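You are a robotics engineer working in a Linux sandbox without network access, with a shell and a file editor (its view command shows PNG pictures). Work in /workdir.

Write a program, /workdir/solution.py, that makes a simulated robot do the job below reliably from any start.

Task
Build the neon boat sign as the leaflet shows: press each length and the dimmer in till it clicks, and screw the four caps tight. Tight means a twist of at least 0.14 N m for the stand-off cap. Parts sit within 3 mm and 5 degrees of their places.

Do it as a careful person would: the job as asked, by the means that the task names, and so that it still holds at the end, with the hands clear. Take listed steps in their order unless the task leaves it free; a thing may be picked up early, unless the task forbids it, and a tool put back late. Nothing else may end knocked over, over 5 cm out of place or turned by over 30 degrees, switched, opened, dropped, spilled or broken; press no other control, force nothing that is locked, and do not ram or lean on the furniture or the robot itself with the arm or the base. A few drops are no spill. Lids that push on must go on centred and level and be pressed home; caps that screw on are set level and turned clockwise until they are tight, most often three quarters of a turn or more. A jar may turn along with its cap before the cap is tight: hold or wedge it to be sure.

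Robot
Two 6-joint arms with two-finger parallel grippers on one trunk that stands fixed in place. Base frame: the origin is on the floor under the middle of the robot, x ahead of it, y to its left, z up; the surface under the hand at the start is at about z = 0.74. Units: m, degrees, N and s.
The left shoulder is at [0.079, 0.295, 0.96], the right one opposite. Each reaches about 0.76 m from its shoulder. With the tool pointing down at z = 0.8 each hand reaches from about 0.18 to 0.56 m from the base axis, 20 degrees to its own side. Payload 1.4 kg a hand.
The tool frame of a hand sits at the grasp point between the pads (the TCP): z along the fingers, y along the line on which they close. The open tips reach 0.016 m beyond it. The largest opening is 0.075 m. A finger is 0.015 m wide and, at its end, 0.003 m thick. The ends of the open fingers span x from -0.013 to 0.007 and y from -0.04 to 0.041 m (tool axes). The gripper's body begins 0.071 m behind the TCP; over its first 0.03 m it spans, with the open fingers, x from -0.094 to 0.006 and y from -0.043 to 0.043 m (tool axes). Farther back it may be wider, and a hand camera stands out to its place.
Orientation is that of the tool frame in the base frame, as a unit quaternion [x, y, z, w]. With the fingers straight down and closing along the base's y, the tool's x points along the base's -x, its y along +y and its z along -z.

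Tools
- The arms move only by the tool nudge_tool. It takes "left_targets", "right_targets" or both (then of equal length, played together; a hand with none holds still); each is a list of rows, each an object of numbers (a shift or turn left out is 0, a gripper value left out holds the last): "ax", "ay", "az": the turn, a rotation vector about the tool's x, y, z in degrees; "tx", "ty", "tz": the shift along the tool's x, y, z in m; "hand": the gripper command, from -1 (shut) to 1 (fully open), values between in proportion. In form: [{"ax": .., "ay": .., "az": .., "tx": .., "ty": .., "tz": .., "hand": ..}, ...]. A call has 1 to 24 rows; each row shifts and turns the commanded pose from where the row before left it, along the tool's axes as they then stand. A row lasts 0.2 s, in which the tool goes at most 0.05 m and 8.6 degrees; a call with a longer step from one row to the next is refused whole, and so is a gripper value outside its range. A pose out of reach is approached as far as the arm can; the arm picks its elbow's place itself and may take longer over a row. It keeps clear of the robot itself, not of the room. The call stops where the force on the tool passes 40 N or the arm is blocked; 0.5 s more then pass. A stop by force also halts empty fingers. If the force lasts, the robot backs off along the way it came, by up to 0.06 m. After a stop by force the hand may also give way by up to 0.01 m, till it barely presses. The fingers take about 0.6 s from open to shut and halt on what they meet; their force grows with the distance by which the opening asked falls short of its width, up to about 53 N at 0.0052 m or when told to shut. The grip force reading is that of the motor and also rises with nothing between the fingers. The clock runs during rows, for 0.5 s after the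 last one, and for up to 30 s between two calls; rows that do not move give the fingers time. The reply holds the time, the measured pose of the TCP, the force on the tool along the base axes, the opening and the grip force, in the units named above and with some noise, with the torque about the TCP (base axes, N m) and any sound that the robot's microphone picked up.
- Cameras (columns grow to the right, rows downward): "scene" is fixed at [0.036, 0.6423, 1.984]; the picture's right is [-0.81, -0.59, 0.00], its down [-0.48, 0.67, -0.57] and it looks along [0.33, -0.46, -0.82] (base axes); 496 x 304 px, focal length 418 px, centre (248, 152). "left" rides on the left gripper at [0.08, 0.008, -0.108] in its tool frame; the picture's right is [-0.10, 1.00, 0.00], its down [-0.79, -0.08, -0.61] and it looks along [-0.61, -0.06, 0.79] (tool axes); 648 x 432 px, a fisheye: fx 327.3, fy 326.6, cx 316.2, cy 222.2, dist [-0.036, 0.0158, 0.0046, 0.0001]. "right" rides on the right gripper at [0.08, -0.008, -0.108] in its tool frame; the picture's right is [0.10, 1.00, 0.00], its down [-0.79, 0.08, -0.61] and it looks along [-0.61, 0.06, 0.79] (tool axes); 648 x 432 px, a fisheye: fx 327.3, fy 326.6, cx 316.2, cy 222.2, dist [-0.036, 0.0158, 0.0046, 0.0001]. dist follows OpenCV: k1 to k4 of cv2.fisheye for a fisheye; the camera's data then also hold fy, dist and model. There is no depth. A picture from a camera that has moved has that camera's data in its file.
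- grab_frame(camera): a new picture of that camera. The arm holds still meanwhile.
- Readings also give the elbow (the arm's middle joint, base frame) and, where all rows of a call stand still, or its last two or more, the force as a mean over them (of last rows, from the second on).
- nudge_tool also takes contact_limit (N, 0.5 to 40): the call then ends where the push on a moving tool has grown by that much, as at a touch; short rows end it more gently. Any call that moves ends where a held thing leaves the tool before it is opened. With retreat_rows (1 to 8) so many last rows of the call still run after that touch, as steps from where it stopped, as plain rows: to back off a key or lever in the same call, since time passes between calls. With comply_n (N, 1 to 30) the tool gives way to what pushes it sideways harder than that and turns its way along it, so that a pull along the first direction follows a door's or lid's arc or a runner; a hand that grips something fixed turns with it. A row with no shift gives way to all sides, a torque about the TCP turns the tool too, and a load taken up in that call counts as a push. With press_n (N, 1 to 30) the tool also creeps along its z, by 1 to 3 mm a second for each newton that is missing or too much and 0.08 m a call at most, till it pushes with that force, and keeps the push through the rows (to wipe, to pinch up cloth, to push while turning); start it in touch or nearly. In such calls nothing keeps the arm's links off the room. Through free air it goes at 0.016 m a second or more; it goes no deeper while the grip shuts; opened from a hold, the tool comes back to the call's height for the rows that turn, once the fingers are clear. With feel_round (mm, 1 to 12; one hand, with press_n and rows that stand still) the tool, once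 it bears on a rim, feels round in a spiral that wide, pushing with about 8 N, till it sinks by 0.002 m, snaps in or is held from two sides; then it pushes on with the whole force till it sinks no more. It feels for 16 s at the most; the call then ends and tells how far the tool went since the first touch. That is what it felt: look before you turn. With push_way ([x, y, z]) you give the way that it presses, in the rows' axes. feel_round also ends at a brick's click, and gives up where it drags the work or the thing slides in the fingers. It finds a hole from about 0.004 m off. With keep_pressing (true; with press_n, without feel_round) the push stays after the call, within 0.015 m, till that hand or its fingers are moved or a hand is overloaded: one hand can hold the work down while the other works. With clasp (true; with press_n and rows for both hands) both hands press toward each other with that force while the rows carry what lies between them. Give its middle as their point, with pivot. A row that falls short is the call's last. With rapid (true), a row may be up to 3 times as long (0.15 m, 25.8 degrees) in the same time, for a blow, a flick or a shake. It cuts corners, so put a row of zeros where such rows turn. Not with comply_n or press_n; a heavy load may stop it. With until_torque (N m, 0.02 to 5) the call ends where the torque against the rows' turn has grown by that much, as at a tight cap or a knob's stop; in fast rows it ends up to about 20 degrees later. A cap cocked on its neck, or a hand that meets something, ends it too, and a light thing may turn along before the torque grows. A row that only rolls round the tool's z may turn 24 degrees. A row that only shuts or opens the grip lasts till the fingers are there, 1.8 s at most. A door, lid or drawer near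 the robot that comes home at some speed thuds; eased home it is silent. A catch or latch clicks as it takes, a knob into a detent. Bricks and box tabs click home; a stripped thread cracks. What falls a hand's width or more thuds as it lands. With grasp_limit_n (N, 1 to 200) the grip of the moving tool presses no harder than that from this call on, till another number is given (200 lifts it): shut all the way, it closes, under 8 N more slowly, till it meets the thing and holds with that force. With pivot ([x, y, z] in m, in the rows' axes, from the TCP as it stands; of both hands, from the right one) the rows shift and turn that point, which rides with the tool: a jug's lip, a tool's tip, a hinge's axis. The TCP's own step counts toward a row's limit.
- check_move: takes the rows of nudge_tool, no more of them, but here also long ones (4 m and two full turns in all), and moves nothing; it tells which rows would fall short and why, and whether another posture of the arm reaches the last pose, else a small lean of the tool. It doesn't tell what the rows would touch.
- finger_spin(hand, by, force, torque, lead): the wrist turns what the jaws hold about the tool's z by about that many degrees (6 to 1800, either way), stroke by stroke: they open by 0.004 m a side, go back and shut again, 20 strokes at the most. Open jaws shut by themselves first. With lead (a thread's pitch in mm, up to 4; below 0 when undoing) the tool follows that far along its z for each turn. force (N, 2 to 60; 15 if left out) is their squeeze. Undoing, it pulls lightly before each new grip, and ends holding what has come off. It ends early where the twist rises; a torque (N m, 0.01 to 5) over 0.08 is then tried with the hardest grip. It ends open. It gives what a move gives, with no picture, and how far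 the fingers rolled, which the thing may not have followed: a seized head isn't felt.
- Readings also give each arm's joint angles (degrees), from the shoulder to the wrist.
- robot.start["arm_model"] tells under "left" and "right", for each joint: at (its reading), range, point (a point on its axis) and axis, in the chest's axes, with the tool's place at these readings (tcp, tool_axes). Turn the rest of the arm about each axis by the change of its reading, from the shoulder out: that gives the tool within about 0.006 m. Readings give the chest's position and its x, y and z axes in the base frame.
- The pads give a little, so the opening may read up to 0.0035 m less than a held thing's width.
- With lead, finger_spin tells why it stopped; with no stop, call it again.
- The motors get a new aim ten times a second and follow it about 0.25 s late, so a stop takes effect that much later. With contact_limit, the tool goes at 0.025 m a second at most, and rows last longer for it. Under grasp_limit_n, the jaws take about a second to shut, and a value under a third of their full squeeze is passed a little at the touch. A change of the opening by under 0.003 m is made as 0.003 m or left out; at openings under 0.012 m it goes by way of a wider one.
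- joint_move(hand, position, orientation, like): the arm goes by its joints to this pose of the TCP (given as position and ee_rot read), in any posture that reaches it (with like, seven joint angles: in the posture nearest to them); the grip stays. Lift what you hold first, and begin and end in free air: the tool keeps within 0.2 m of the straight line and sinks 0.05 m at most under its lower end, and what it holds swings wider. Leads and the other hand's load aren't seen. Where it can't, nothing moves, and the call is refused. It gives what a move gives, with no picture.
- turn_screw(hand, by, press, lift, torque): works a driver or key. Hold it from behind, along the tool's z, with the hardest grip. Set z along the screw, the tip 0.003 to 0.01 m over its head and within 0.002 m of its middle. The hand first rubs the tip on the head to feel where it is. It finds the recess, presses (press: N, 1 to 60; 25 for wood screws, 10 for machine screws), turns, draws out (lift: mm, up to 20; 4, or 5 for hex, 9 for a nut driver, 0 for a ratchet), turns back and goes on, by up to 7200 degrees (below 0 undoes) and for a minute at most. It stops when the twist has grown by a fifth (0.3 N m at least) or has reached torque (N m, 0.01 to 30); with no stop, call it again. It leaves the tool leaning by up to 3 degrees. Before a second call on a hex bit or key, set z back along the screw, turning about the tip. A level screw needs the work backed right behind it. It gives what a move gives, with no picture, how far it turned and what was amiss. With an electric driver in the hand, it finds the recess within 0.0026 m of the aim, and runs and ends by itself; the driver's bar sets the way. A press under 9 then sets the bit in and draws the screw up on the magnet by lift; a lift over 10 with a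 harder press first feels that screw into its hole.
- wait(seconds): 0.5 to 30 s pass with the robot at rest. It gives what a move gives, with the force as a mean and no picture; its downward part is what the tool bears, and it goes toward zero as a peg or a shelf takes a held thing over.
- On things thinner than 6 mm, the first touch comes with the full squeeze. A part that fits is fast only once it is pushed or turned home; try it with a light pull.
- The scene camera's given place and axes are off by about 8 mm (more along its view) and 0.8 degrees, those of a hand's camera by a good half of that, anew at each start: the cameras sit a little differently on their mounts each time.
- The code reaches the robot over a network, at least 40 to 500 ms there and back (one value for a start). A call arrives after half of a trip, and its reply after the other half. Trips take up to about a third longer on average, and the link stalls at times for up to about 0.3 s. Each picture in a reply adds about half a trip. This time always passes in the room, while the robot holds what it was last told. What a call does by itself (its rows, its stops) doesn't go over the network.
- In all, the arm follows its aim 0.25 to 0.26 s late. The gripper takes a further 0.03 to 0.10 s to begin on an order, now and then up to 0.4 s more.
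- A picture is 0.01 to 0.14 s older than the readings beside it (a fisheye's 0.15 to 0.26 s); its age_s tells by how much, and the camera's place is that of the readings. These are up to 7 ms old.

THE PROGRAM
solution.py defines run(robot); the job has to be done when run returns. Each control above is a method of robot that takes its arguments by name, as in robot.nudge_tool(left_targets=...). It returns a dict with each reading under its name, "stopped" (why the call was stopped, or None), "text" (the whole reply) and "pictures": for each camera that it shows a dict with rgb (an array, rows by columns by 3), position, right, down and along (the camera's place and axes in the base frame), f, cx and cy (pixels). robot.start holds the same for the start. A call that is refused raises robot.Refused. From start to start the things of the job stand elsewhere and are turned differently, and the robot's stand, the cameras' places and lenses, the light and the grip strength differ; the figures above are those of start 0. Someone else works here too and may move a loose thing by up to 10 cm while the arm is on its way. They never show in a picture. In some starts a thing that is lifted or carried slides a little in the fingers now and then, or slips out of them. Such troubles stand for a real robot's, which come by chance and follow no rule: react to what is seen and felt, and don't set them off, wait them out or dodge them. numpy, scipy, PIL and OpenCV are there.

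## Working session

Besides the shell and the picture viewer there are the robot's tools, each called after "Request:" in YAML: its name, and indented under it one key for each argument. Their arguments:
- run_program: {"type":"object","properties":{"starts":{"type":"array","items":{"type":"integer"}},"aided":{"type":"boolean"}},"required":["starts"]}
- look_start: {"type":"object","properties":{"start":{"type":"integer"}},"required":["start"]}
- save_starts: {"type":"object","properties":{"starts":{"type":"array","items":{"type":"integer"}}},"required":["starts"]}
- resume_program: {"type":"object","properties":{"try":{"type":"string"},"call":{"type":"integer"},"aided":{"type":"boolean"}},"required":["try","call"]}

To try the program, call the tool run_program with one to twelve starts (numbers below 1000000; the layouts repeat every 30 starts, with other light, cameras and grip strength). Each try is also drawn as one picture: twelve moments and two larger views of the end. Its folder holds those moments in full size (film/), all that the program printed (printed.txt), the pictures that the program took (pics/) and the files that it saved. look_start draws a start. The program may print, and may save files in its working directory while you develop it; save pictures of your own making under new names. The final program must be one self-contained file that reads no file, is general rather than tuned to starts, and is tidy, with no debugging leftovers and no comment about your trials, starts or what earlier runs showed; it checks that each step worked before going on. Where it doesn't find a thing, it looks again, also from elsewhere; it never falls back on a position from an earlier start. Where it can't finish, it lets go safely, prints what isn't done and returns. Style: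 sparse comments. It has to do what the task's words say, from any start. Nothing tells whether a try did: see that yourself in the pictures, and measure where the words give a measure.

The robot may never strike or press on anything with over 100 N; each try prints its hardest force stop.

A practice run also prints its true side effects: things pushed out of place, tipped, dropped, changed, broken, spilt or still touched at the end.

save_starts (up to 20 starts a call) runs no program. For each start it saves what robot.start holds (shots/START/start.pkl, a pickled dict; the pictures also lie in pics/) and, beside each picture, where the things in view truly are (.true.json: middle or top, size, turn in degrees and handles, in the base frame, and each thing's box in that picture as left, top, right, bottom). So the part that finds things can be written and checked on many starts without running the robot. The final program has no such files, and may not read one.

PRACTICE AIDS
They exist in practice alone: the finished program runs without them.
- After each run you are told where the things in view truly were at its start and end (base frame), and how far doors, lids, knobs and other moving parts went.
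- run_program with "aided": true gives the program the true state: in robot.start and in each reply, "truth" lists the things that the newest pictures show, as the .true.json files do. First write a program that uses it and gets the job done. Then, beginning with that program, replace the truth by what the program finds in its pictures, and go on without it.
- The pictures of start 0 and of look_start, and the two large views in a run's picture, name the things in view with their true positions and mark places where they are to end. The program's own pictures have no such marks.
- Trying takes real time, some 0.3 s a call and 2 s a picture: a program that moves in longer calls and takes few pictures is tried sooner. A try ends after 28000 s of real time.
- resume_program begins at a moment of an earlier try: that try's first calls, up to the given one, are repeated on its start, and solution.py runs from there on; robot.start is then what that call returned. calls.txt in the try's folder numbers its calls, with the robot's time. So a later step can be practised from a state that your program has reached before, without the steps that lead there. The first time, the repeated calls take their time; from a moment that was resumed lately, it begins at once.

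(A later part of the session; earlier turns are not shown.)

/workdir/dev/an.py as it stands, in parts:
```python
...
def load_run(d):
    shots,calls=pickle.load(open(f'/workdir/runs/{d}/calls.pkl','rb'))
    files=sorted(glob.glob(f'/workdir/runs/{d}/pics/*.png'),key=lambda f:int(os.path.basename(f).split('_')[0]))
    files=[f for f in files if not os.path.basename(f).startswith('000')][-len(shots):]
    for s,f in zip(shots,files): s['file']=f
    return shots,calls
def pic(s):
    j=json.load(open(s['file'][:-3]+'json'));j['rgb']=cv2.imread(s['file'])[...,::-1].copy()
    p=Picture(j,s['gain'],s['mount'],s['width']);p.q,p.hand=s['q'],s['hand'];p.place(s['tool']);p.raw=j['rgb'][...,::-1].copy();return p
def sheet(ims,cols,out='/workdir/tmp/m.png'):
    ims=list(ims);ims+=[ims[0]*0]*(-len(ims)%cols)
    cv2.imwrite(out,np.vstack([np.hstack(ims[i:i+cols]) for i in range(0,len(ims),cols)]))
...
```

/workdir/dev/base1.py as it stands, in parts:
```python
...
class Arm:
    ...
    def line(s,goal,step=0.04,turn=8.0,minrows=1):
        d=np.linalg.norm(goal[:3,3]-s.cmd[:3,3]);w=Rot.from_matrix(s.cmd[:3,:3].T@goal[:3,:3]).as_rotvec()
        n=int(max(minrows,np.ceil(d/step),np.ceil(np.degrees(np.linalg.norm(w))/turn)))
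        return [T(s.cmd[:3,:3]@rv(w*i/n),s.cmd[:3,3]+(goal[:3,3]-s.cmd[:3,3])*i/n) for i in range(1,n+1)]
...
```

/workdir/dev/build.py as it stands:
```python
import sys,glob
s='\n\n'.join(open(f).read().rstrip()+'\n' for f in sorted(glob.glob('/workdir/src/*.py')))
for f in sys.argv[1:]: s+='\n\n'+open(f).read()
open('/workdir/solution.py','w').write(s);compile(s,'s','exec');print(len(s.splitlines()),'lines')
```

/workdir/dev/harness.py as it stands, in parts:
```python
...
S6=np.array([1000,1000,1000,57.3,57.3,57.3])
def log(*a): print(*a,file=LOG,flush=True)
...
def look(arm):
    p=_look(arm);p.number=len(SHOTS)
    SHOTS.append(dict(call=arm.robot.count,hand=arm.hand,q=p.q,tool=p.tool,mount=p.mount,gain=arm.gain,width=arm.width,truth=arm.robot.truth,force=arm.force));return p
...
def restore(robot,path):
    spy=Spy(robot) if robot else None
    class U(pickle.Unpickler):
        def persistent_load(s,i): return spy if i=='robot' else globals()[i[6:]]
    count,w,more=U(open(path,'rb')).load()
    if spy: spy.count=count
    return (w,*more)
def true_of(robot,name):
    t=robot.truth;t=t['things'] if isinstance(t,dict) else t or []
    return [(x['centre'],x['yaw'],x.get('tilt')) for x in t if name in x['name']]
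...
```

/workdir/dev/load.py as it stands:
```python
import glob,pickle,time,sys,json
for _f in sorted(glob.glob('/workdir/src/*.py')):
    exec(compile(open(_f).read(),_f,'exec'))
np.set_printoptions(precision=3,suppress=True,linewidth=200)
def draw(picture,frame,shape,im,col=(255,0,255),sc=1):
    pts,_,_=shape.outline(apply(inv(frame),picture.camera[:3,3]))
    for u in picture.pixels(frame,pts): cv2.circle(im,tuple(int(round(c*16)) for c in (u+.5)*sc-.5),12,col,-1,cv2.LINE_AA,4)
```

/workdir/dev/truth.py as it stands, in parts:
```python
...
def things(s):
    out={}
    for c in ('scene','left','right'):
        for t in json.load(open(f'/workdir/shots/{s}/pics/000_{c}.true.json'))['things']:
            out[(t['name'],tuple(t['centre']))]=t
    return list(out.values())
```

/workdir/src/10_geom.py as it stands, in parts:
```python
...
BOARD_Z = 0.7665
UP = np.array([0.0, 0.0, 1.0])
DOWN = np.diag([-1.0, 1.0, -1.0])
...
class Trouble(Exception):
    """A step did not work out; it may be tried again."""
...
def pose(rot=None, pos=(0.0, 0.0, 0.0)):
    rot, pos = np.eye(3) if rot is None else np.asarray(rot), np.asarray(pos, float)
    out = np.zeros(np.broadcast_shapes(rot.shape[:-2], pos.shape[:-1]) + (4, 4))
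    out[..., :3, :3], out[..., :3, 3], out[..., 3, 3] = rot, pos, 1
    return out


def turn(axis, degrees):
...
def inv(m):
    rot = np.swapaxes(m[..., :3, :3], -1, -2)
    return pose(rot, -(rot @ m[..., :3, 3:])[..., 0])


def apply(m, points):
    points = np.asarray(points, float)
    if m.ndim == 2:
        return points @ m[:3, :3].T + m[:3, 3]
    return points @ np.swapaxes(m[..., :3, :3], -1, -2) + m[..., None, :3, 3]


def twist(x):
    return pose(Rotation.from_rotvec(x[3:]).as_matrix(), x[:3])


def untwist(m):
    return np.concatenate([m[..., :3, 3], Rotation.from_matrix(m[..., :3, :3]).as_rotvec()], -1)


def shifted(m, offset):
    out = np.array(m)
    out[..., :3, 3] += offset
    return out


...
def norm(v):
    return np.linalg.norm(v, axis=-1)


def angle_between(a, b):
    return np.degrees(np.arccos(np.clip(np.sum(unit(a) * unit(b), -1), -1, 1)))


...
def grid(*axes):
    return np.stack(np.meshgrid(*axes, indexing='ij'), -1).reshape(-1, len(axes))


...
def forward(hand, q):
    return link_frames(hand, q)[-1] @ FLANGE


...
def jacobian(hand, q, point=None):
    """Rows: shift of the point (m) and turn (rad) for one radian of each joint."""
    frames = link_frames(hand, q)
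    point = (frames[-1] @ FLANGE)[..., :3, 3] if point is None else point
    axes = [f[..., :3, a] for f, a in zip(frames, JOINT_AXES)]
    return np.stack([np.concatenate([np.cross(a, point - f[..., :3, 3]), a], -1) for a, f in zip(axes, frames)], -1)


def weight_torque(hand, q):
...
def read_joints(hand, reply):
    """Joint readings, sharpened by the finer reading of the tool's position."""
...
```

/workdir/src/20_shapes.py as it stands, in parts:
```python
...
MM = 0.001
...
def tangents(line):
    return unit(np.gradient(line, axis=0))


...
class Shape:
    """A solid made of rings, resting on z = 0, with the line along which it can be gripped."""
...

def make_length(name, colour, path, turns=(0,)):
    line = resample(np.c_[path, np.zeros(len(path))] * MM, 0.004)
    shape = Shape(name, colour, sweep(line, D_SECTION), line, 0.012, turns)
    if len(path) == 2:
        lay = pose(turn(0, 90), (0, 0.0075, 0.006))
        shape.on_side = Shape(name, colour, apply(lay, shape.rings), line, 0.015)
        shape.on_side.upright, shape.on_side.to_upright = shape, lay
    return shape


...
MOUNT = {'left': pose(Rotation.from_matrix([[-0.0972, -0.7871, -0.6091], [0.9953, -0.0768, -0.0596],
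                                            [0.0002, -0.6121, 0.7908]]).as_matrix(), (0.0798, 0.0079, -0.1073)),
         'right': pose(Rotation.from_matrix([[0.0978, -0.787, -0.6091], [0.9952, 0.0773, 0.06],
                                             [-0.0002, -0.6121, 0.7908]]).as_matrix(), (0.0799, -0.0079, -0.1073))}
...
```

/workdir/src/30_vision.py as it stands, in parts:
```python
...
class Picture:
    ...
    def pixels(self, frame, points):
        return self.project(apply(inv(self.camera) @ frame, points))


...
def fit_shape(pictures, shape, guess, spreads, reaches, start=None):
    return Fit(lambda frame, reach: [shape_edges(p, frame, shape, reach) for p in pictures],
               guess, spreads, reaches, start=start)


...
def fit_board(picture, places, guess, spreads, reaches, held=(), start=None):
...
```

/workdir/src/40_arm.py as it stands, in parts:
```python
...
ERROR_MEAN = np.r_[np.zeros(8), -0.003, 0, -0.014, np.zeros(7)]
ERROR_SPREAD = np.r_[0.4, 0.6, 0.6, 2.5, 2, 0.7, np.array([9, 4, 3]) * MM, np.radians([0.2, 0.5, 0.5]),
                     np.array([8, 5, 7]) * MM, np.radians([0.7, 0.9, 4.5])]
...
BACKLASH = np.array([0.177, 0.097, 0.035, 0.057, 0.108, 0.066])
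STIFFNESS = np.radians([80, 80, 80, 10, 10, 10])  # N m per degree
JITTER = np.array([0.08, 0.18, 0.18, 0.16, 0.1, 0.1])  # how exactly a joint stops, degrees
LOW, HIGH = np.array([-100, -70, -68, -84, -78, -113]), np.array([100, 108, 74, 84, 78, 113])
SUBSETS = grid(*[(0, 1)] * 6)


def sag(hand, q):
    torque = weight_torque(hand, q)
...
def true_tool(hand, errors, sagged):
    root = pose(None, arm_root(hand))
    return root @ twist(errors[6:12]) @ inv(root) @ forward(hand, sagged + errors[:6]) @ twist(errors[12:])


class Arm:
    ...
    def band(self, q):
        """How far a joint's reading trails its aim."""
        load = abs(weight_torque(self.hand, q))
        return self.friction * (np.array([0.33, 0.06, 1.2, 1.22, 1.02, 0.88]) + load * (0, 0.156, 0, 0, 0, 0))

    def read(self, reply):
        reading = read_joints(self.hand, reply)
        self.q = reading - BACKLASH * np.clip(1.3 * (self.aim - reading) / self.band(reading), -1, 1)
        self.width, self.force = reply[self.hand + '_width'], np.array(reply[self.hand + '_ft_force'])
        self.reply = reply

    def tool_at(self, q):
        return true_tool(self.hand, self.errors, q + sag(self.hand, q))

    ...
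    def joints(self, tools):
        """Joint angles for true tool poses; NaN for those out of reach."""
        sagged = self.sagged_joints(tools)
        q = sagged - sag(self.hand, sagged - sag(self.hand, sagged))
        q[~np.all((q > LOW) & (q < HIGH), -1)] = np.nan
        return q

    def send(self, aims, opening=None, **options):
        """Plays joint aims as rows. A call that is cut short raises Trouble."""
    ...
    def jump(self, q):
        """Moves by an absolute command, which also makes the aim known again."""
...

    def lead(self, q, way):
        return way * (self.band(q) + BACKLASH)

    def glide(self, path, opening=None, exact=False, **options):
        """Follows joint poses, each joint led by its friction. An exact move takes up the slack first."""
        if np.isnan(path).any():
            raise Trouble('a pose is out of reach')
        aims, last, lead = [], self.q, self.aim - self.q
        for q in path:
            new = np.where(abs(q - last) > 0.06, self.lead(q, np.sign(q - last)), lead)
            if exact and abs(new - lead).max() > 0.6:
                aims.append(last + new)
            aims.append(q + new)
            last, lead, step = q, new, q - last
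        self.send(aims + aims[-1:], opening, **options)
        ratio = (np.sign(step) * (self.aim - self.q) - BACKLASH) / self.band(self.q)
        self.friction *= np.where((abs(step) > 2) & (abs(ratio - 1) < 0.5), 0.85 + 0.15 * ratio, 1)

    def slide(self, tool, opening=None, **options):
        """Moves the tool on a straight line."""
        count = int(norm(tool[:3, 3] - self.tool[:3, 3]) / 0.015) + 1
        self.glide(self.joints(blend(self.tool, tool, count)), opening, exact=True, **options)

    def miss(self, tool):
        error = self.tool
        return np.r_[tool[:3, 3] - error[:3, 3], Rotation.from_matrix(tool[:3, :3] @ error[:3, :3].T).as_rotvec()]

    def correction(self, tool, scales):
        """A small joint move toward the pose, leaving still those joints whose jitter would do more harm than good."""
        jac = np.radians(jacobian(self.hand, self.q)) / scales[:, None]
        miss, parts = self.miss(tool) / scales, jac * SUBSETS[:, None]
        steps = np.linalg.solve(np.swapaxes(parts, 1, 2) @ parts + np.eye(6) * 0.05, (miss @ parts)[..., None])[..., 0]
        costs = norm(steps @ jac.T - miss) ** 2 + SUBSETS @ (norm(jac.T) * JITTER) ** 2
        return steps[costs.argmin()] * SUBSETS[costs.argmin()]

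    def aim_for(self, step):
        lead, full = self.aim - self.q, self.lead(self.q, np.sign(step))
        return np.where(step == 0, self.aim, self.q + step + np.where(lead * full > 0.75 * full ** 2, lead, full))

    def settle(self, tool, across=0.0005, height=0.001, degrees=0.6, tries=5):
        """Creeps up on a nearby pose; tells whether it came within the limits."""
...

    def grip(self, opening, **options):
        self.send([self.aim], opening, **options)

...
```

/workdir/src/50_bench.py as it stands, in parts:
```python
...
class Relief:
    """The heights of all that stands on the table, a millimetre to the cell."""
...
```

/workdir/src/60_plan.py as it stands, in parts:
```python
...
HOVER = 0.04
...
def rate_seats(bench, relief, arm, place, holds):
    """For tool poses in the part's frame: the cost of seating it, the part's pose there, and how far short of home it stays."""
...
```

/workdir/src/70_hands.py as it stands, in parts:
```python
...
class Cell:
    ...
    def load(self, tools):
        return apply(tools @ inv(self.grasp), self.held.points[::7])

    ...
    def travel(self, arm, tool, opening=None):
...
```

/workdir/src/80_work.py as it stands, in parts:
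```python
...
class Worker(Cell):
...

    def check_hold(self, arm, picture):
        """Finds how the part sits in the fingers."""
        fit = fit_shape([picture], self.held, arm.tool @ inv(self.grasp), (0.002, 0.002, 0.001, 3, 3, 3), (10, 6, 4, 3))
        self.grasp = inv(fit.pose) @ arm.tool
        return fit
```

```bash
cd /workdir && cat > tmp/kcal4.py <<'E'
exec(open('dev/load.py').read())
from scipy.optimize import least_squares
V=pickle.load(open('tmp/views.pkl','rb'));X0=MOUNT
S=[]
for s in (9,0,2):
  for h in ('left','right'):
    W=[v for v in V if v['s']==s and v['h']==h];q=np.array([v['q'] for v in W])
    S.append(dict(s=s,h=h,q=q,qc=np.array([v['qc'] for v in W]),g=weight_torque(h,q),M=np.array([v['M'] for v in W]),B=W[0]['B']))
DB=np.array([.35,1.7,1.3,1.2,1.05,.85])
def run(label,mode,t0=.1,own=0):
    def res(x,show=False):
        out=[];st=x[:24];pr=[st*.01]
        for i,d in enumerate(S):
            p=x[33+i*24:33+i*24+24];b=x[24+i//2*3:27+i//2*3]
            tau=d['g']-STIFFNESS*(d['qc']-d['q']-np.array([0,-.22,.05,-.2,.04,0]))
            dr=np.clip((d['qc']-d['q'])/DB*1.3,-1,1)
            if mode=='phys': fl=st[:6]*tau*[0,1,1,1,1,0]+(st[6:12]+own*p[18:])*np.tanh(tau/t0)*[1,0,0,1,1,1]
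            elif mode=='both': fl=st[:6]*d['g']*[0,1,1,1,1,0]+(st[6:12]+own*p[18:])*dr+st[12:18]*np.tanh(tau/t0)*[0,0,0,1,1,0]+st[18:24]*np.tanh(d['g']/t0)*[0,0,0,1,1,0]
            else: fl=st[:6]*d['g']*[0,1,1,1,1,0]+(st[6:12]+own*p[18:])*dr+st[12:18]*np.tanh(d['g']/t0)*[0,0,0,1,1,0]
            Tl=true_tool(d['h'],ERROR_MEAN+p[:18]*ERROR_SPREAD,d['q']+fl)
            Tc=Tl@X0[d['h']]
            B=d['B']@twist(np.r_[b[:2]*.0003,0,0,0,b[2]*.005]);Em=Tc@d['M']@inv(B);pt=Tl[:,:3,3]
            out.append(np.c_[((Em[:,:3,:3]@pt[...,None])[...,0]+Em[:,:3,3]-pt)/.0003,np.degrees(untwist(Em)[:,3:])/.07]);pr+=[p,b*.7]
            if show and own: print('  ',d['s'],d['h'][0],(out[-1].std(0)*[.3,.3,.3,.07,.07,.07]).round(2),own*p[18:])
        if show: print('   ',st[:6],st[6:12],st[12:18],st[18:],(np.concatenate(out).std(0)*[.3,.3,.3,.07,.07,.07]).round(2))
        return np.r_[np.ravel(out),np.concatenate(pr)]
    o=least_squares(res,np.zeros(33+24*6),max_nfev=6);print(label,'cost',o.cost);res(o.x,True)
run('old','old');run('phys','phys');run('both','both');run('old own','old',.1,.1)
print(S[0]['g'][:6])
E
python3 tmp/kcal4.py
```

```text
old cost 389.68138290575325
    [ 0.     0.046  0.02   0.256  0.627 -0.   ] [-0.177 -0.097 -0.035 -0.057 -0.107 -0.067] [-0.    -0.    -0.     0.159  0.013 -0.   ] [ 0. -0.  0.  0. -0. -0.] [0.28 0.35 0.22 0.06 0.06 0.08]
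phys cost 435.9038544303463
    [0.    0.041 0.025 0.213 0.442 0.   ] [ 0.16   0.    -0.     0.1    0.041  0.074] [-0. -0. -0. -0. -0. -0.] [-0.  0. -0. -0. -0.  0.] [0.33 0.37 0.22 0.07 0.06 0.08]
both cost 374.184480333323
    [0.    0.046 0.007 0.228 0.55  0.   ] [-0.178 -0.098 -0.038 -0.04  -0.029 -0.067] [-0.     0.    -0.     0.06   0.096  0.   ] [-0.     0.     0.     0.12  -0.003 -0.   ] [0.28 0.35 0.22 0.06 0.06 0.08]
old own cost 352.3429623740032
   9 l [0.25 0.28 0.19 0.07 0.06 0.06] [ 0.009  0.006  0.001 -0.006  0.001  0.033]
   9 r [0.29 0.42 0.17 0.05 0.04 0.08] [ 0.012  0.026  0.011 -0.016  0.006  0.024]
   0 l [0.27 0.34 0.24 0.08 0.09 0.08] [-0.003 -0.021 -0.023  0.016 -0.001  0.013]
   0 r [0.25 0.39 0.25 0.06 0.05 0.07] [-0.017  0.016 -0.001  0.026  0.005  0.004]
   2 l [0.37 0.33 0.19 0.06 0.06 0.07] [-0.001 -0.04  -0.022 -0.006 -0.01  -0.066]
   2 r [0.19 0.25 0.17 0.04 0.04 0.06] [ 0.     0.012  0.034 -0.015 -0.    -0.008]
    [ 0.     0.044  0.027  0.238  0.609 -0.   ] [-0.177 -0.096 -0.034 -0.058 -0.108 -0.067] [ 0.    -0.     0.     0.145  0.016 -0.   ] [-0. -0. -0. -0. -0.  0.] [0.27 0.34 0.2  0.06 0.06 0.07]
[[ 0.    12.621  5.398  0.146  0.214  0.004]
 [ 0.    10.58   5.416  0.186  0.001  0.002]
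 [ 0.    11.591  5.528  0.423  0.05  -0.008]
 [ 0.     8.344  5.215  0.703 -0.088 -0.027]
 [ 0.    10.691  5.44   0.251  0.113  0.007]
 [ 0.    11.45   5.257  0.276 -0.245 -0.031]]
```

```bash
cd /workdir && python3 - <<'E'
p='src/40_arm.py';s=open(p).read()
a=s.index("JITTER = ");b=s.index("LOW, HIGH")
s=s[:a]+"""BIAS = np.array([0, -0.22, 0.05, -0.2, 0.04, 0])  # the middle of a joint's friction, degrees
JITTER = np.array([0.06, 0.14, 0.22, 0.13, 0.08, 0.1])  # how exactly a joint stops after a run
STICK = np.array([0.12, 0.17, 0.5, 0.15, 0.16, 0.1])  # and after a small step
"""+s[b:]
s=s.replace("np.array([0.33, 0.06, 1.2, 1.22, 1.02, 0.88]) + load * (0, 0.156, 0, 0, 0, 0)","np.array([0.35, 0.06, 1.1, 1.12, 1.03, 0.8]) + load * (0, 0.15, 0, 0, 0, 0)")
a=s.index("    def lead(self");b=s.index("    def grip(self")
s=s[:a]+'''    def lead(self, q, way):
        return BIAS + way * (self.band(q) + BACKLASH)

    def glide(self, path, opening=None, **options):
        """Follows joint poses, each joint led by its friction, and slows down at the end."""
        if np.isnan(path).any():
            raise Trouble('a pose is out of reach')
        aims, last, lead = [], self.q, self.aim - self.q
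        for q in path:
            lead = np.where(abs(q - last) > 0.3, self.lead(q, np.sign(q - last)), lead)
            aims.append(q + lead)
            last, step = q, q - last
        longest = max(abs(step).max(), 0.1)
        ending = [aims[-1] - step * rest / longest for rest in (5, 2, 0.6, 0, 0) if rest < longest]
        self.send(aims[:-1] + ending, opening, **options)

    def miss(self, tool, q=None):
        now = self.tool_at(self.q if q is None else q)
        return np.r_[tool[:3, 3] - now[:3, 3], Rotation.from_matrix(tool[:3, :3] @ now[:3, :3].T).as_rotvec()]

    def step_to(self, tool, scales):
        """A joint move to a nearby pose, leaving still those joints whose jitter would do more harm than good."""
        def solve(parts, miss):
            return np.linalg.solve(np.swapaxes(parts, -1, -2) @ parts + np.eye(6) * 0.01, (miss @ parts)[..., None])[..., 0]

        jac, miss = np.radians(jacobian(self.hand, self.q)) / scales[:, None], self.miss(tool) / scales
        steps = solve(jac * SUBSETS[:, None], miss)
        jitter = np.where(abs(steps) > 1.2, JITTER, STICK) * SUBSETS * norm(jac.T)
        best = (norm(steps @ jac.T - miss) ** 2 + norm(jitter) ** 2).argmin()
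        step = steps[best] + solve(jac * SUBSETS[best], self.miss(tool, self.q + steps[best]) / scales)
        return step * SUBSETS[best]

    def ease(self, tool, scales=FINE, opening=None, **options):
        """Makes a short, slow move: first takes up the slack in the joints that have to turn, then turns them together."""
        step = self.step_to(tool, scales)
        way, lead = np.sign(step), self.aim - self.q
        start = self.q + np.where(way == 0, BIAS + 0.85 * (lead - BIAS), self.lead(self.q, way))
        start = np.where((way * (self.aim - start) > 0) & (abs(step) < 0.5), self.aim, start)
        if not np.all((self.q + step > LOW) & (self.q + step < HIGH)):
            raise Trouble('a pose is out of reach')
        aims = list(np.linspace(start, start + step, int(abs(step).max() / 1.2) + 2))
        self.send(aims[int(abs(start - self.aim).max() < 0.6):] + aims[-1:], opening, **options)
        ratio = (way * (self.aim - self.q - BIAS) - BACKLASH) / self.band(self.q)
        self.friction *= np.where((abs(step) > 1.2) & (abs(ratio - 1) < 0.45), 0.8 + 0.2 * ratio, 1)

    def settle(self, tool, scales=FINE, within=1.6, tries=4):
        """Creeps up on a nearby pose, till it is missed by no more than so many of the scales."""
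        for _ in range(tries):
            if abs(self.miss(tool) / scales).max() < within:
                break
            self.ease(tool, scales)

'''+s[b:]
s=s.replace("SUBSETS = grid(*[(0, 1)] * 6)\n","SUBSETS = grid(*[(0, 1)] * 6)\nFINE = np.r_[0.0005, 0.0005, 0.0012, np.radians([1.3, 1.3, 0.6])]\nLOOSE = np.r_[0.001, 0.001, 0.001, np.radians([2.5, 2.5, 2])]\n")
open(p,'w').write(s)
p='src/20_shapes.py';s=open(p).read()
s=s.replace('''

def make_length(''','''
    def squashed(self, grasp, scale):
        """The shape as it looks when it gives between the pads."""
        rings = apply(grasp, apply(inv(grasp), self.rings) * (1, scale, 1))
        return Shape(self.name, self.colour, rings, self.line, self.width)


def make_length(''')
open(p,'w').write(s)
p='src/80_work.py';s=open(p).read()
a=s.index("    def check_hold")
s=s[:a]+'''    def check_hold(self, arm, picture):
        """Finds how the part sits in the fingers, and how much it is squashed."""
        def attempt(scale, reaches):
            shape = self.held.squashed(self.grasp, scale)
            return fit_shape([picture], shape, arm.tool @ inv(self.grasp), (0.002, 0.002, 0.002, 3, 3, 3), reaches), shape

        likely = min((arm.width + 0.0003) / self.held.width, 1)
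        self.grasp = inv(attempt(likely, (14, 10, 6, 4))[0].pose) @ arm.tool
        scales = {1, *np.minimum(likely + np.arange(-0.06, 0.07, 0.02), 1)}
        fit, shape = min((attempt(scale, (5, 3, 3)) for scale in scales), key=lambda a: a[0].misfit)
        self.grasp = inv(fit.pose) @ arm.tool
        return fit, shape
'''
open(p,'w').write(s)
E
cat > dev/x4.py <<'E'
@guarded
def run(robot):
    w,move,place=restore(robot,'/workdir/runs/008_start%s/ck_grasp.pkl'%START);robot=w.robot;arm,thing=move.arm,move.thing
    if START==0: arm.grip(.0105)
    else: arm.grip(0,grasp_limit_n=200)
    log('width',arm.width,arm.reply[arm.hand+'_grip_force'])
    w.bench.things.remove(thing);w.held,w.grasp=thing.shape,inv(thing.pose)@arm.tool
    arm.glide(arm.joints(np.array([shifted(arm.tool, HOVER * UP)])));f,sh=w.check_hold(arm,arm.look())
    log('width',arm.width,f.count,f.misfit,untwist(inv(move.hold)@w.grasp)*S6,true_of(robot,'wave'))
    _,seat,short=rate_seats(w.bench,Relief(w.bench),arm,place,w.grasp[None]);seat=inv(w.bench.board)@seat[0]
    board=w.bench.board
    def show(tag):
        log(tag,'t',robot.time,'part',untwist(inv(board@seat)@arm.tool@inv(w.grasp))*S6,'F',arm.force,'lead',arm.aim-arm.q,'w',arm.width)
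    for h in (.035,.014):
        tool=shifted(board@seat@w.grasp,h*UP)
        if h>.02: w.travel(arm,tool)
        else: arm.ease(tool)
        show('at');p=arm.look();f,sh=w.check_hold(arm,p)
        fit=fit_board(p,w.bench.places,board,(.004,.004,.003,1,1,1),(8,5,3,3),[(f.pose,sh)])
        log('hover',h,f.count,f.misfit,'grasp',untwist(inv(move.hold)@w.grasp)*S6,'board',fit.count,fit.share,untwist(inv(board@seat)@fit.pose@seat)*S6,true_of(robot,'wave'))
        board=fit.pose
    tool=board@seat@w.grasp;show('pre')
    for k in range(3):
        arm.settle(shifted(tool,.013*UP),tries=1);show('settle')
    arm.ease(shifted(tool,.002*UP));show('down');arm.look();log(true_of(robot,'wave'))
    arm.grip(.02);show('open');arm.look();log(true_of(robot,'wave'))
    arm.ease(shifted(arm.tool,.025*UP));arm.grip(0);p=arm.look();log(true_of(robot,'wave'))
    for clip in place.clips:
        site=apply(board@place.seat,np.r_[clip,.021]);rot=arm.tool[:3,:3]
        tip=np.array([1 if abs(rot[2,0])<.1 else -4.5 if rot[2,0]>0 else 6.4,0,16])*MM;touch=pose(rot,site-rot@tip)
        def show(tag): log(tag,'t',robot.time,'tip',-arm.miss(touch)*S6,'F',arm.force,'lead',arm.aim-arm.q,'K',(jacobian(arm.hand,arm.q).T@np.r_[arm.force,arm.reply[arm.hand+'_moment']]))
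        arm.ease(shifted(touch,.008*UP));show('over');arm.settle(shifted(touch,.008*UP));show('over')
        arm.ease(shifted(touch,-.002*UP));show('touch');base=arm.aim.copy();arm.look()
        for F in (5,10,14,18,22,26):
            tau=jacobian(arm.hand,arm.q,site)[:3].T@(-F*UP)
            try: arm.send([base+tau/STIFFNESS]*3)
            except Trouble as e: log(e);break
            show('F%d'%F)
        arm.send([base]*2);show('relax');arm.ease(shifted(touch,.012*UP));arm.look();log(true_of(robot,'wave'))
    arm.glide(arm.joints(np.array([shifted(arm.tool, .06 * UP)])));arm.look()
E
(echo START=0; cat dev/x4.py) > tmp/x.py; python3 dev/build.py dev/harness.py tmp/x.py
```

```text
1502 lines
```

Request:
resume_program:
  try: "008_start0"
  call: 60
  aided: true

```text
start 0: the program ran to its end; ended at 106 s after 2 calls; force stops 0; side effects: ns wave a is still touched; picture: runs/010_start0/film.png
truly, at the start (base frame, m): sign backboard middle [0.495, -0.05, 0.758], turned -90.0 degrees; neon wave middle [0.399, -0.376, 0.748], turned -92.0 degrees; neon wave middle [0.662, -0.372, 0.748], turned 89.0 degrees; neon hull middle [0.308, 0.091, 0.748], turned -84.0 degrees; neon deck line middle [0.458, 0.213, 0.746], turned -102.0 degrees; neon mast middle [0.41, 0.268, 0.748], turned 5.0 degrees; neon pennant middle [0.743, 0.376, 0.746], turned 158.0 degrees; neon mainsail middle [0.554, 0.204, 0.748], turned -88.0 degrees; neon jib middle [0.534, 0.327, 0.748], turned -88.0 degrees; neon sun middle [0.605, -0.577, 0.748], turned 45.0 degrees; neon horizon middle [0.397, -0.584, 0.746], turned 77.0 degrees; long neon gleam middle [0.649, 0.191, 0.746], turned 115.0 degrees; short neon gleam middle [0.553, 0.428, 0.746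], turned 7.0 degrees; neon gull middle [0.455, -0.283, 0.748], turned -98.0 degrees; neon gull middle [0.517, -0.362, 0.748], turned 102.0 degrees; dimmer middle [0.337, 0.258, 0.75], turned 63.0 degrees
truly, at the end (base frame, m): sign backboard middle [0.495, -0.05, 0.758], turned -90.0 degrees; neon wave middle [0.398, -0.376, 0.77], turned -91.0 degrees; neon wave middle [0.662, -0.372, 0.748], turned 89.0 degrees; neon hull middle [0.308, 0.091, 0.748], turned -84.0 degrees; neon deck line middle [0.458, 0.213, 0.746], turned -102.0 degrees; neon mast middle [0.41, 0.268, 0.748], turned 5.0 degrees; neon pennant middle [0.743, 0.376, 0.746], turned 158.0 degrees; neon mainsail middle [0.554, 0.204, 0.748], turned -88.0 degrees; neon jib middle [0.534, 0.327, 0.748], turned -88.0 degrees; neon sun middle [0.605, -0.577, 0.748], turned 45.0 degrees; neon horizon middle [0.397, -0.584, 0.746], turned 77.0 degrees; long neon gleam middle [0.649, 0.191, 0.746], turned 115.0 degrees; short neon gleam middle [0.553, 0.428, 0.746], turned 7.0 degrees; neon gull middle [0.455, -0.283, 0.748], turned -98.0 degrees; neon gull middle [0.517, -0.362, 0.748], turned 102.0 degrees; dimmer middle [0.337, 0.258, 0.75], turned 63.0 degrees
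tion.py", line 1470, in run
    arm.glide(arm.joints(np.array([shifted(arm.tool, HOVER * UP)])));f,sh=w.check_hold(arm,arm.look())
    ~~~~~~~~~^^^^^^^^^^^^^^^^^^^^^^^^^^^^^^^^^^^^^^^^^^^^^^^^^^^^^^^
  File "solution.py", line 798, in glide
    self.send(aims[:-1] + ending, opening, **options)
    ~~~~~~~~~^^^^^^^^^^^^^^^^^^^^^^^^^^^^^^^^^^^^^^^^
  File "solution.py", line 772, in send
    raise Trouble('the move was stopped: %s' % reply['stopped'])
<run_path>.Trouble: the move was stopped: stopped in row 2 (right hand): the held thing left the tool; the commanded pose is now the measured one
```

```bash
cd /workdir && head -4 runs/010_start0/log.txt | cut -c1-400; python3 -c "
import pickle
s,c=pickle.load(open('runs/010_start0/calls.pkl','rb'))
for x in c: print(x[0],{k:v for k,v in x[3].items() if k.startswith('right') or k in('time_s',)})
print(x[3].keys())"
```

```text
width 0.0109 4.5
  #62 nudge_tool: stopped in row 2 (right hand): the held thing left the tool; the commanded pose is now the measured one
Traceback (most recent call last):
  File "solution.py", line 1456, in run
61 {'time_s': 103.6, 'right_position': [0.3979, -0.3703, 0.7617], 'right_ee_rot': [0.528, 0.845, -0.057, 0.059], 'right_ft_force': [-0.4, -1.8, 0.5], 'right_mean force': [-1.1, -0.66, -1.26], 'right_moment': [0.08, -0.11, 0.07], 'right_width': 0.0109, 'right_grip_force': 4.5, 'right_joint angles': [-13.3, 34.4, 0.0, 112.1, 29.2, 98.3, 50.4], 'right_elbow': [0.2251, -0.339, 1.1779], "right joints allow a turn about the tool's z of": [60.0, -180.0]}
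62 {'time_s': 105.6, 'right_position': [0.397, -0.3704, 0.7839], 'right_ee_rot': [0.529, 0.845, -0.057, 0.058], 'right_ft_force': [-0.4, -0.6, 0.4], 'right_moment': [0.02, 0.02, 0.0], 'right_width': 0.0105, 'right_grip_force': 2.7, 'right_joint angles': [-13.4, 31.1, 0.0, 111.1, 33.5, 98.3, 50.4], 'right_elbow': [0.2119, -0.3361, 1.186], "right joints allow a turn about the tool's z of": [60.0, -180.0]}
dict_keys(['stopped', 'text', 'time_s', 'left_position', 'left_ee_rot', 'left_ft_force', 'left_moment', 'left_width', 'left_grip_force', 'left_joint angles', 'left_elbow', 'right_position', 'right_ee_rot', 'right_ft_force', 'right_moment', 'right_width', 'right_grip_force', 'right_joint angles', 'right_elbow', "right joints allow a turn about the tool's z of", 'chest position', 'chest axes', 'stopped in row 2 (right hand)'])
```

```bash
cd /workdir && sed -i 's/if START==0: arm.grip(.0105)/if START==5: arm.grip(.0105)/' dev/x4.py; (echo START=0; cat dev/x4.py) > tmp/x.py; python3 dev/build.py dev/harness.py tmp/x.py
```

```text
1502 lines
```

Request:
resume_program:
  try: "008_start0"
  call: 60
  aided: true

```text
start 0: the program ran to its end; ended at 174 s after 49 calls; force stops 0; side effects: none; picture: runs/011_start0/film.png
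truly, at the start (base frame, m): sign backboard middle [0.495, -0.05, 0.758], turned -90.0 degrees; neon wave middle [0.399, -0.376, 0.748], turned -92.0 degrees; neon wave middle [0.662, -0.372, 0.748], turned 89.0 degrees; neon hull middle [0.308, 0.091, 0.748], turned -84.0 degrees; neon deck line middle [0.458, 0.213, 0.746], turned -102.0 degrees; neon mast middle [0.41, 0.268, 0.748], turned 5.0 degrees; neon pennant middle [0.743, 0.376, 0.746], turned 158.0 degrees; neon mainsail middle [0.554, 0.204, 0.748], turned -88.0 degrees; neon jib middle [0.534, 0.327, 0.748], turned -88.0 degrees; neon sun middle [0.605, -0.577, 0.748], turned 45.0 degrees; neon horizon middle [0.397, -0.584, 0.746], turned 77.0 degrees; long neon gleam middle [0.649, 0.191, 0.746], turned 115.0 degrees; short neon gleam middle [0.553, 0.428, 0.746], turned 7.0 degrees; neon gull middle [0.455, -0.283, 0.748], turned -98.0 degrees; neon gull middle [0.517, -0.362, 0.748], turned 102.0 degrees; dimmer middle [0.337, 0.258, 0.75], turned 63.0 degrees
truly, at the end (base frame, m): sign backboard middle [0.495, -0.05, 0.758], turned -90.0 degrees; neon wave middle [0.387, 0.02, 0.776], turned 90.0 degrees; neon wave middle [0.662, -0.372, 0.748], turned 89.0 degrees; neon hull middle [0.308, 0.091, 0.748], turned -84.0 degrees; neon deck line middle [0.458, 0.213, 0.746], turned -102.0 degrees; neon mast middle [0.41, 0.268, 0.748], turned 5.0 degrees; neon pennant middle [0.743, 0.376, 0.746], turned 158.0 degrees; neon mainsail middle [0.554, 0.204, 0.748], turned -88.0 degrees; neon jib middle [0.534, 0.327, 0.748], turned -88.0 degrees; neon sun middle [0.605, -0.577, 0.748], turned 45.0 degrees; long neon gleam middle [0.649, 0.191, 0.746], turned 115.0 degrees; short neon gleam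 middle [0.553, 0.428, 0.746], turned 7.0 degrees; neon gull middle [0.455, -0.283, 0.748], turned -98.0 degrees; dimmer middle [0.337, 0.258, 0.75], turned 63.0 degrees; stand-off cap middle [0.663, -0.123, 0.746], turned 151.0 degrees; stand-off cap middle [0.694, -0.55, 0.746], turned -105.0 degrees
```

```bash
cd /workdir && cat runs/011_start0/log.txt | sed 's/, (\[0.662, -0.372, 0.748\], 89.0, 0)//' | cut -c1-260
```

```text
width 0.0066 53.1
width 0.0066 32 0.04336005647037911 [-1.17 -0.65 -0.01 -1.01 -1.1   0.83] [([0.396, -0.376, 0.785], -90.0, 0)]
at t 113.3 part [-1.42 -2.64 33.74 -0.02 -0.16  0.63] F [-7.1 -6.4  0.1] lead [ 0.08  1.48 -1.31 -1.17  1.34 -0.66] w 0.0066
hover 0.035 33 0.09181200057129477 grasp [-1.13 -0.72 -0.11 -1.69 -1.49  0.77] board 116 0.8992248062015504 [-1.23 -1.32 -0.5   0.13  0.21 -0.03] [([0.385, 0.022, 0.806], 91.0, 2)]
at t 115.7 part [-2.46  2.9  16.17  0.97 -0.69 -0.07] F [-6.8 -5.5  0.8] lead [ 0.02  1.77 -1.12 -0.56 -1.06  0.75] w 0.0105
hover 0.014 37 0.20731361977317628 grasp [-0.73 -0.1  -0.02 -0.57 -2.35  1.56] board 108 0.9152542372881356 [-0.11  0.56  1.18  0.17  0.05  0.02] [([0.388, 0.024, 0.787], 91.0, 1)]
pre t 115.7 part [-2.55  2.59 15.13  0.37 -1.93  0.93] F [-6.8 -5.5  0.8] lead [ 0.02  1.77 -1.12 -0.56 -1.06  0.75] w 0.0105
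settle t 117.8 part [ 1.65  0.77 11.11 -0.27 -2.94  0.15] F [-6.3 -5.3 -0.3] lead [ 0.12  1.45 -0.81  0.89 -1.08  1.08] w 0.0109
settle t 119.2 part [ 1.69  0.37 11.11 -0.47 -2.89  0.01] F [-6.4 -6.3  0.3] lead [ 0.15  1.16 -0.6   0.6   1.45  0.81] w 0.0109
settle t 120.7 part [ 1.94  0.06 10.84 -0.65 -2.88 -0.33] F [-0.4 -0.9 -3.3] lead [ 0.18 -2.25 -0.49  0.46  1.62  0.76] w 0.0109
down t 122.1 part [ 2.12  2.21  7.91 -0.67 -2.5  -0.26] F [-2.8 -3.6  4. ] lead [ 0.46  2.34 -0.47 -1.52  1.69 -0.93] w 0.0109
[([0.387, 0.021, 0.781], 90.0, 2)]
open t 123.9 part [ 2.09 -1.08 -1.26 -1.63 -2.75  0.04] F [-5.7 -5.7  1.5] lead [ 0.37  1.12 -0.38 -1.33  1.2  -0.73] w 0.0199
[([0.387, 0.02, 0.777], 89.0, 0)]
[([0.387, 0.02, 0.777], 89.0, 0)]
over t 131.2 tip [-0.67 -1.24  8.2   0.12  0.03 -0.15] F [-9.7 -9.8  0.3] lead [ 0.53  1.72 -1.14  0.85  0.77  0.81] K [ 0.15  1.75  3.78  3.28 -0.01  0.5 ]
over t 132.7 tip [ 0.57  0.47  8.24  0.32 -0.11 -0.46] F [-6.6 -6.4  0. ] lead [ 0.44  1.13 -0.37 -1.59  0.64  0.34] K [0.23 1.4  2.7  2.32 0.06 0.34]
touch t 134.3 tip [ 0.86  0.65 -4.81 -0.08  0.26  0.14] F [-7.  -7.1  1.3] lead [ 0.36  1.29 -0.16 -1.01  0.54 -0.66] K [-0.01  1.02  2.66  2.5   0.02  0.51]
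F5 t 136.3 tip [ 0.98  0.94 -5.31 -0.1   0.16  0.28] F [-5.6 -4.4  5.6] lead [ 0.31  2.88  0.67 -1.3   0.45 -0.65] K [ 0.41 -1.43  0.79  1.84  0.17  0.4 ]
F10 t 137.7 tip [ 0.98  0.39 -6.31 -0.17  0.23  0.34] F [-4.2 -3.6 10.1] lead [ 0.36  4.44  1.44 -1.68  0.3  -0.64] K [ 0.24 -3.66 -0.63  1.6   0.07  0.32]
F14 t 139.2 tip [ 0.51  0.54 -7.17 -0.25  0.21  0.39] F [-5.  -4.5 13.9] lead [ 0.28  5.73  1.98 -1.87  0.21 -0.73] K [ 0.18 -5.27 -1.21  1.9   0.1   0.4 ]
F18 t 140.6 tip [ 0.35  0.09 -7.86 -0.32  0.27  0.38] F [-1.1 -1.8 18.5] lead [ 0.3   7.01  2.55 -2.15  0.14 -0.79] K [-0.24 -8.1  -3.61  0.86 -0.05  0.19]
F22 t 142.1 tip [ 0.34 -0.02 -8.54 -0.32  0.29  0.37] F [-1.8 -2.2 22.6] lead [ 0.31  8.3   3.12 -2.35 -0.02 -0.86] K [-0.09 -9.83 -4.31  1.13 -0.05  0.21]
  #88 nudge_tool: heard: snap
F26 t 143.5 tip [ -0.69  -1.03 -10.31  -0.74   0.43   0.43] F [-2.1 -3.7 27.2] lead [ 0.24  9.4   3.78 -2.85  0.03 -0.93] K [ -0.42 -11.91  -5.16   1.35  -0.16   0.16]
relax t 145.0 tip [ 2.29 -0.32 -6.42 -0.25  0.23  0.2 ] F [-2.6 -1.4  4.8] lead [ 0.51  0.94  0.13 -1.11  0.66 -0.43] K [ 0.41 -1.85 -0.38  0.67  0.11  0.14]
[([0.387, 0.02, 0.776], 90.0, 0)]
over t 151.8 tip [ 0.24  1.36  6.49 -0.07  0.09  0.07] F [ 7.1  6.2 -1.2] lead [-0.59 -2.38  1.29 -1.26  0.84 -0.92] K [-0.07 -0.77 -2.7  -2.22 -0.04 -0.31]
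over t 157.6 tip [-0.49 -0.16  7.22 -0.3   0.18  0.31] F [ 3.5  3.  -0.8] lead [-0.28 -2.13  0.62 -1.14  1.23 -0.78] K [-0.08 -0.24 -1.22 -1.04 -0.11 -0.11]
touch t 159.2 tip [-2.9  -0.93 -5.5  -1.03  1.16  0.05] F [-2.7 -2.5  1.7] lead [-0.33  1.06  0.56 -1.68  0.96  0.77] K [ 0.04 -0.05  0.92  1.   -0.07  0.1 ]
F5 t 161.1 tip [-1.87 -0.77 -6.07 -0.9   1.02 -0.25] F [-0.8 -0.6  5.7] lead [-0.26  2.51  1.32 -1.76  0.83  0.46] K [ 0.11 -2.15 -0.85  0.41 -0.    0.01]
F10 t 162.6 tip [-2.02 -0.8  -6.81 -0.99  0.99 -0.2 ] F [-0.4  0.5 12.7] lead [-0.3   3.95  2.06 -2.09  0.75  0.38] K [ 0.34 -5.23 -2.71  0.29  0.11  0.02]
F14 t 164.0 tip [-1.87 -1.42 -7.26 -1.05  1.06 -0.28] F [-0.2 -0.9 15.8] lead [-0.23  5.1   2.68 -2.45  0.66  0.31] K [-0.15 -6.42 -3.14  0.52 -0.13  0.02]
F18 t 165.5 tip [-2.63 -1.   -7.49 -1.11  1.04 -0.28] F [-2.6 -0.6 20.1] lead [-0.35  6.33  3.21 -2.72  0.55  0.13] K [ 0.67 -8.   -3.59  0.94  0.21  0.08]
F22 t 166.9 tip [-3.32 -2.59 -8.63 -1.3   1.22 -0.37] F [ 1.1  0.5 23.8] lead [-0.27  7.53  3.56 -3.01  0.57  0.07] K [ -0.   -10.03  -5.49   0.22  -0.06  -0.09]
F26 t 168.4 tip [-3.98 -3.44 -9.8  -1.41  1.44 -0.43] F [-1.1  0.2 28. ] lead [-0.22  8.64  4.07 -3.3   0.31  0.03] K [  0.46 -11.51  -5.81   0.71   0.06   0.08]
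relax t 169.8 tip [-1.45 -0.92 -5.97 -0.88  1.03 -0.62] F [-1.4 -0.5  5.5] lead [-0.19  0.99  0.57 -1.29  0.96  0.22] K [ 0.36 -2.19 -0.85  0.32  0.   -0.06]
[([0.387, 0.02, 0.776], 90.0, 0)]
```

```bash
cd /workdir && cat > tmp/a.py <<'E'
exec(open('/workdir/dev/an.py').read())
shots,calls=load_run('011_start0');w,move,place=restore(None,'runs/008_start0/ck_grasp.pkl')
P=w.bench.places;P[0].state='resting'
for i,s in enumerate(shots):
    if i<4: continue
    p=pic(s);seat=w.bench.board@place.seat
    fb=fit_board(p,P,w.bench.board,(.004,.004,.003,1,1,1),(8,5,3,3),[(seat,place.shape)])
    f=fit_shape([p],place.shape,fb.pose@place.seat@pose(turn(2,0)),(.003,.003,.003,3,3,3),(10,6,4,3))
    print(i,fb.count,untwist(inv(seat)@fb.pose@place.seat)*S6,'part',f.count,'%.2f'%f.misfit,untwist(inv(fb.pose@place.seat)@f.pose)*S6,np.sqrt(np.diag(f.covariance))*S6)
p=pic(shots[2]);fb=fit_board(p,P,w.bench.board,(.004,.004,.003,1,1,1),(8,5,3,3),[(shifted(seat,.014*UP),place.shape)])
ims=[];sc=6
for pl,k in ((P[0],0),(P[0],1),(P[2],0),(P[2],1)):
    sh=pl.shape;al=tangents(sh.line);c=pl.clips[k];way=al[norm(sh.line[:,:2]-c).argmin()];F=fb.pose@pl.seat@pose(np.c_[way,np.cross(UP,way),UP],np.r_[c,0])
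    e=-1 if k else 0;way=al[e]*(1 if k else -1);G=fb.pose@pl.seat@pose(np.c_[way,np.cross(UP,way),UP],sh.line[e])
    for fr,pts in ((F,grid((-4,4),(-7,7),(0,)).tolist()+grid((-4,4),(-8.4,8.4),(9.5,)).tolist()),(G,grid((2,4),(-4,4),(0,9.5)))):
        u=p.pixels(fr,np.array(pts)*MM);c0=np.rint(u.mean(0)).astype(int)-25
        if c0.min()<0 or c0[0]>598: continue
        im=cv2.resize(p.raw[c0[1]:c0[1]+50,c0[0]:c0[0]+50],None,fx=sc,fy=sc,interpolation=cv2.INTER_CUBIC)
        for v,q in zip(u,pts): cv2.circle(im,tuple(np.rint((v-c0+.5)*sc-.5).astype(int)),2,(0,0,255) if q[2] else (0,255,0),-1)
        ims.append(im[::-1,::-1])
sheet(ims,4)
E
python3 tmp/a.py
```

```text
4 99 [-0.5  -0.54 -0.42  0.24  0.17 -0.1 ] part 38 0.61 [ 0.77  0.37  3.14  1.12 -1.02  0.28] [0.37 0.27 0.51 1.41 0.89 0.6 ]
5 109 [-0.66 -1.29 -0.68  0.13  0.14 -0.04] part 67 0.37 [ 0.35  0.41  2.89  2.28 -0.09 -0.5 ] [0.31 0.28 0.62 1.21 0.53 0.31]
6 80 [-0.53 -0.99 -0.47  0.16  0.07 -0.11] part 55 0.30 [ 0.24  0.54  3.09  2.12 -0.35 -0.5 ] [0.2  0.25 0.44 1.21 0.51 0.32]
7 83 [-0.2  -0.91 -0.86  0.17 -0.01 -0.05] part 62 0.25 [ 0.29  0.57  2.18  1.46 -0.38 -0.27] [0.36 0.33 0.78 1.19 0.69 0.36]
8 115 [-1.22 -0.92 -0.35  0.2   0.23 -0.07] part 57 0.73 [ 0.89  0.74  2.32  1.5  -0.55 -0.17] [0.64 0.34 0.72 1.35 0.5  0.31]
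9 124 [-0.13 -0.48 -0.69  0.14  0.19 -0.18] part 67 0.62 [ 0.75  0.73  2.48  1.62 -0.51 -0.17] [0.62 0.35 0.79 1.29 0.55 0.3 ]
10 128 [-0.5  -0.44 -0.38  0.1   0.11 -0.18] part 74 0.29 [ 0.1   0.34  1.75  1.06  0.05 -0.38] [0.69 0.39 1.28 1.46 0.87 0.32]
```

View /workdir/tmp/m.png

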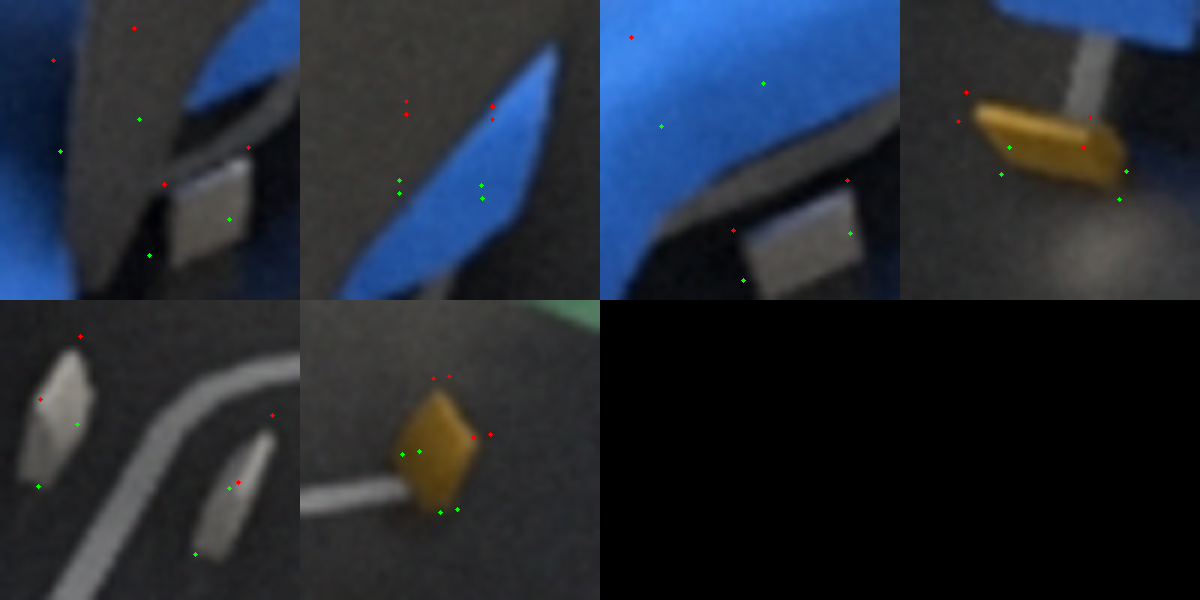

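```bash
cd /workdir
tail -2 runs/011_start0/calls.txt; cat > dev/x5.py <<'E'
@guarded
def run(robot):
    w,move,place=restore(robot,'/workdir/runs/008_start0/ck_grasp.pkl');robot=w.robot;arm=move.arm
    arm.aim=read_joints('right',robot.start);arm.read(robot.start);arm.jump(arm.q);w.bench.things.remove(move.thing)
    tool=shifted(w.bench.board@place.seat@pose(turn(2,180))@move.hold,.002*UP)
    t2=shifted(w.bench.board@place.seat@move.hold,.002*UP)
    if angle_between(t2[:3,0],arm.tool[:3,0])<90: tool=t2
    def show(tag,t): log(tag,'t',robot.time,'off',-arm.miss(t)*S6,'F',arm.force,'lead',arm.aim-arm.q,'w',arm.width,'tau',(jacobian(arm.hand,arm.q).T@np.r_[arm.force,arm.reply[arm.hand+'_moment']]))
    arm.glide(arm.joints(np.array([shifted(tool,.02*UP)])),.025);arm.ease(tool);arm.settle(tool,LOOSE);arm.grip(0);show('grip',tool)
    for h in (3,8,13): arm.ease(shifted(tool,h*MM*UP));show('pull',tool)
    arm.look();log(true_of(robot,'wave')[:1]);arm.ease(tool);arm.grip(.025);arm.ease(shifted(tool,.03*UP));arm.grip(0)
    for (x,y),pitch,slant in (((.60,-.07),41,0),((.60,-.07),41,15),((.5,-.13),15,0)):
        site=np.array([x,y,BOARD_Z]);az=np.degrees(np.arctan2(y+.3,x-.06));rot=turn(2,az)@turn(1,-pitch)@DOWN
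        touch=pose(rot,site-rot@np.array([-4.5,0,16])*MM)
        w.travel(arm,shifted(touch,.03*UP));arm.ease(shifted(touch,.008*UP));arm.ease(shifted(touch,-.002*UP));show('touch',touch);base=arm.aim.copy()
        way=turn(2,az)@turn(1,-slant)@-UP;arm.look();log(true_of(robot,'board'))
        for F in (10,16,20,24,28,32,36):
            tau=jacobian(arm.hand,arm.q,site)[:3].T@(F*way)
            try: arm.send([base+tau/STIFFNESS]*2)
            except Trouble as e: show('stop',touch);break
            show('F%d'%F,touch);log('   cmd gap',norm(forward('right',arm.aim)[:3,3]-forward('right',arm.q)[:3,3]))
        else: arm.send([base]*2)
        arm.jump(arm.joints(shifted(touch,.03*UP)));arm.look();log(true_of(robot,'board'))
E
python3 dev/build.py dev/harness.py dev/x5.py
```

```text
108 173.8 s nudge_tool
109 174.2 s grab_frame
1484 lines
```

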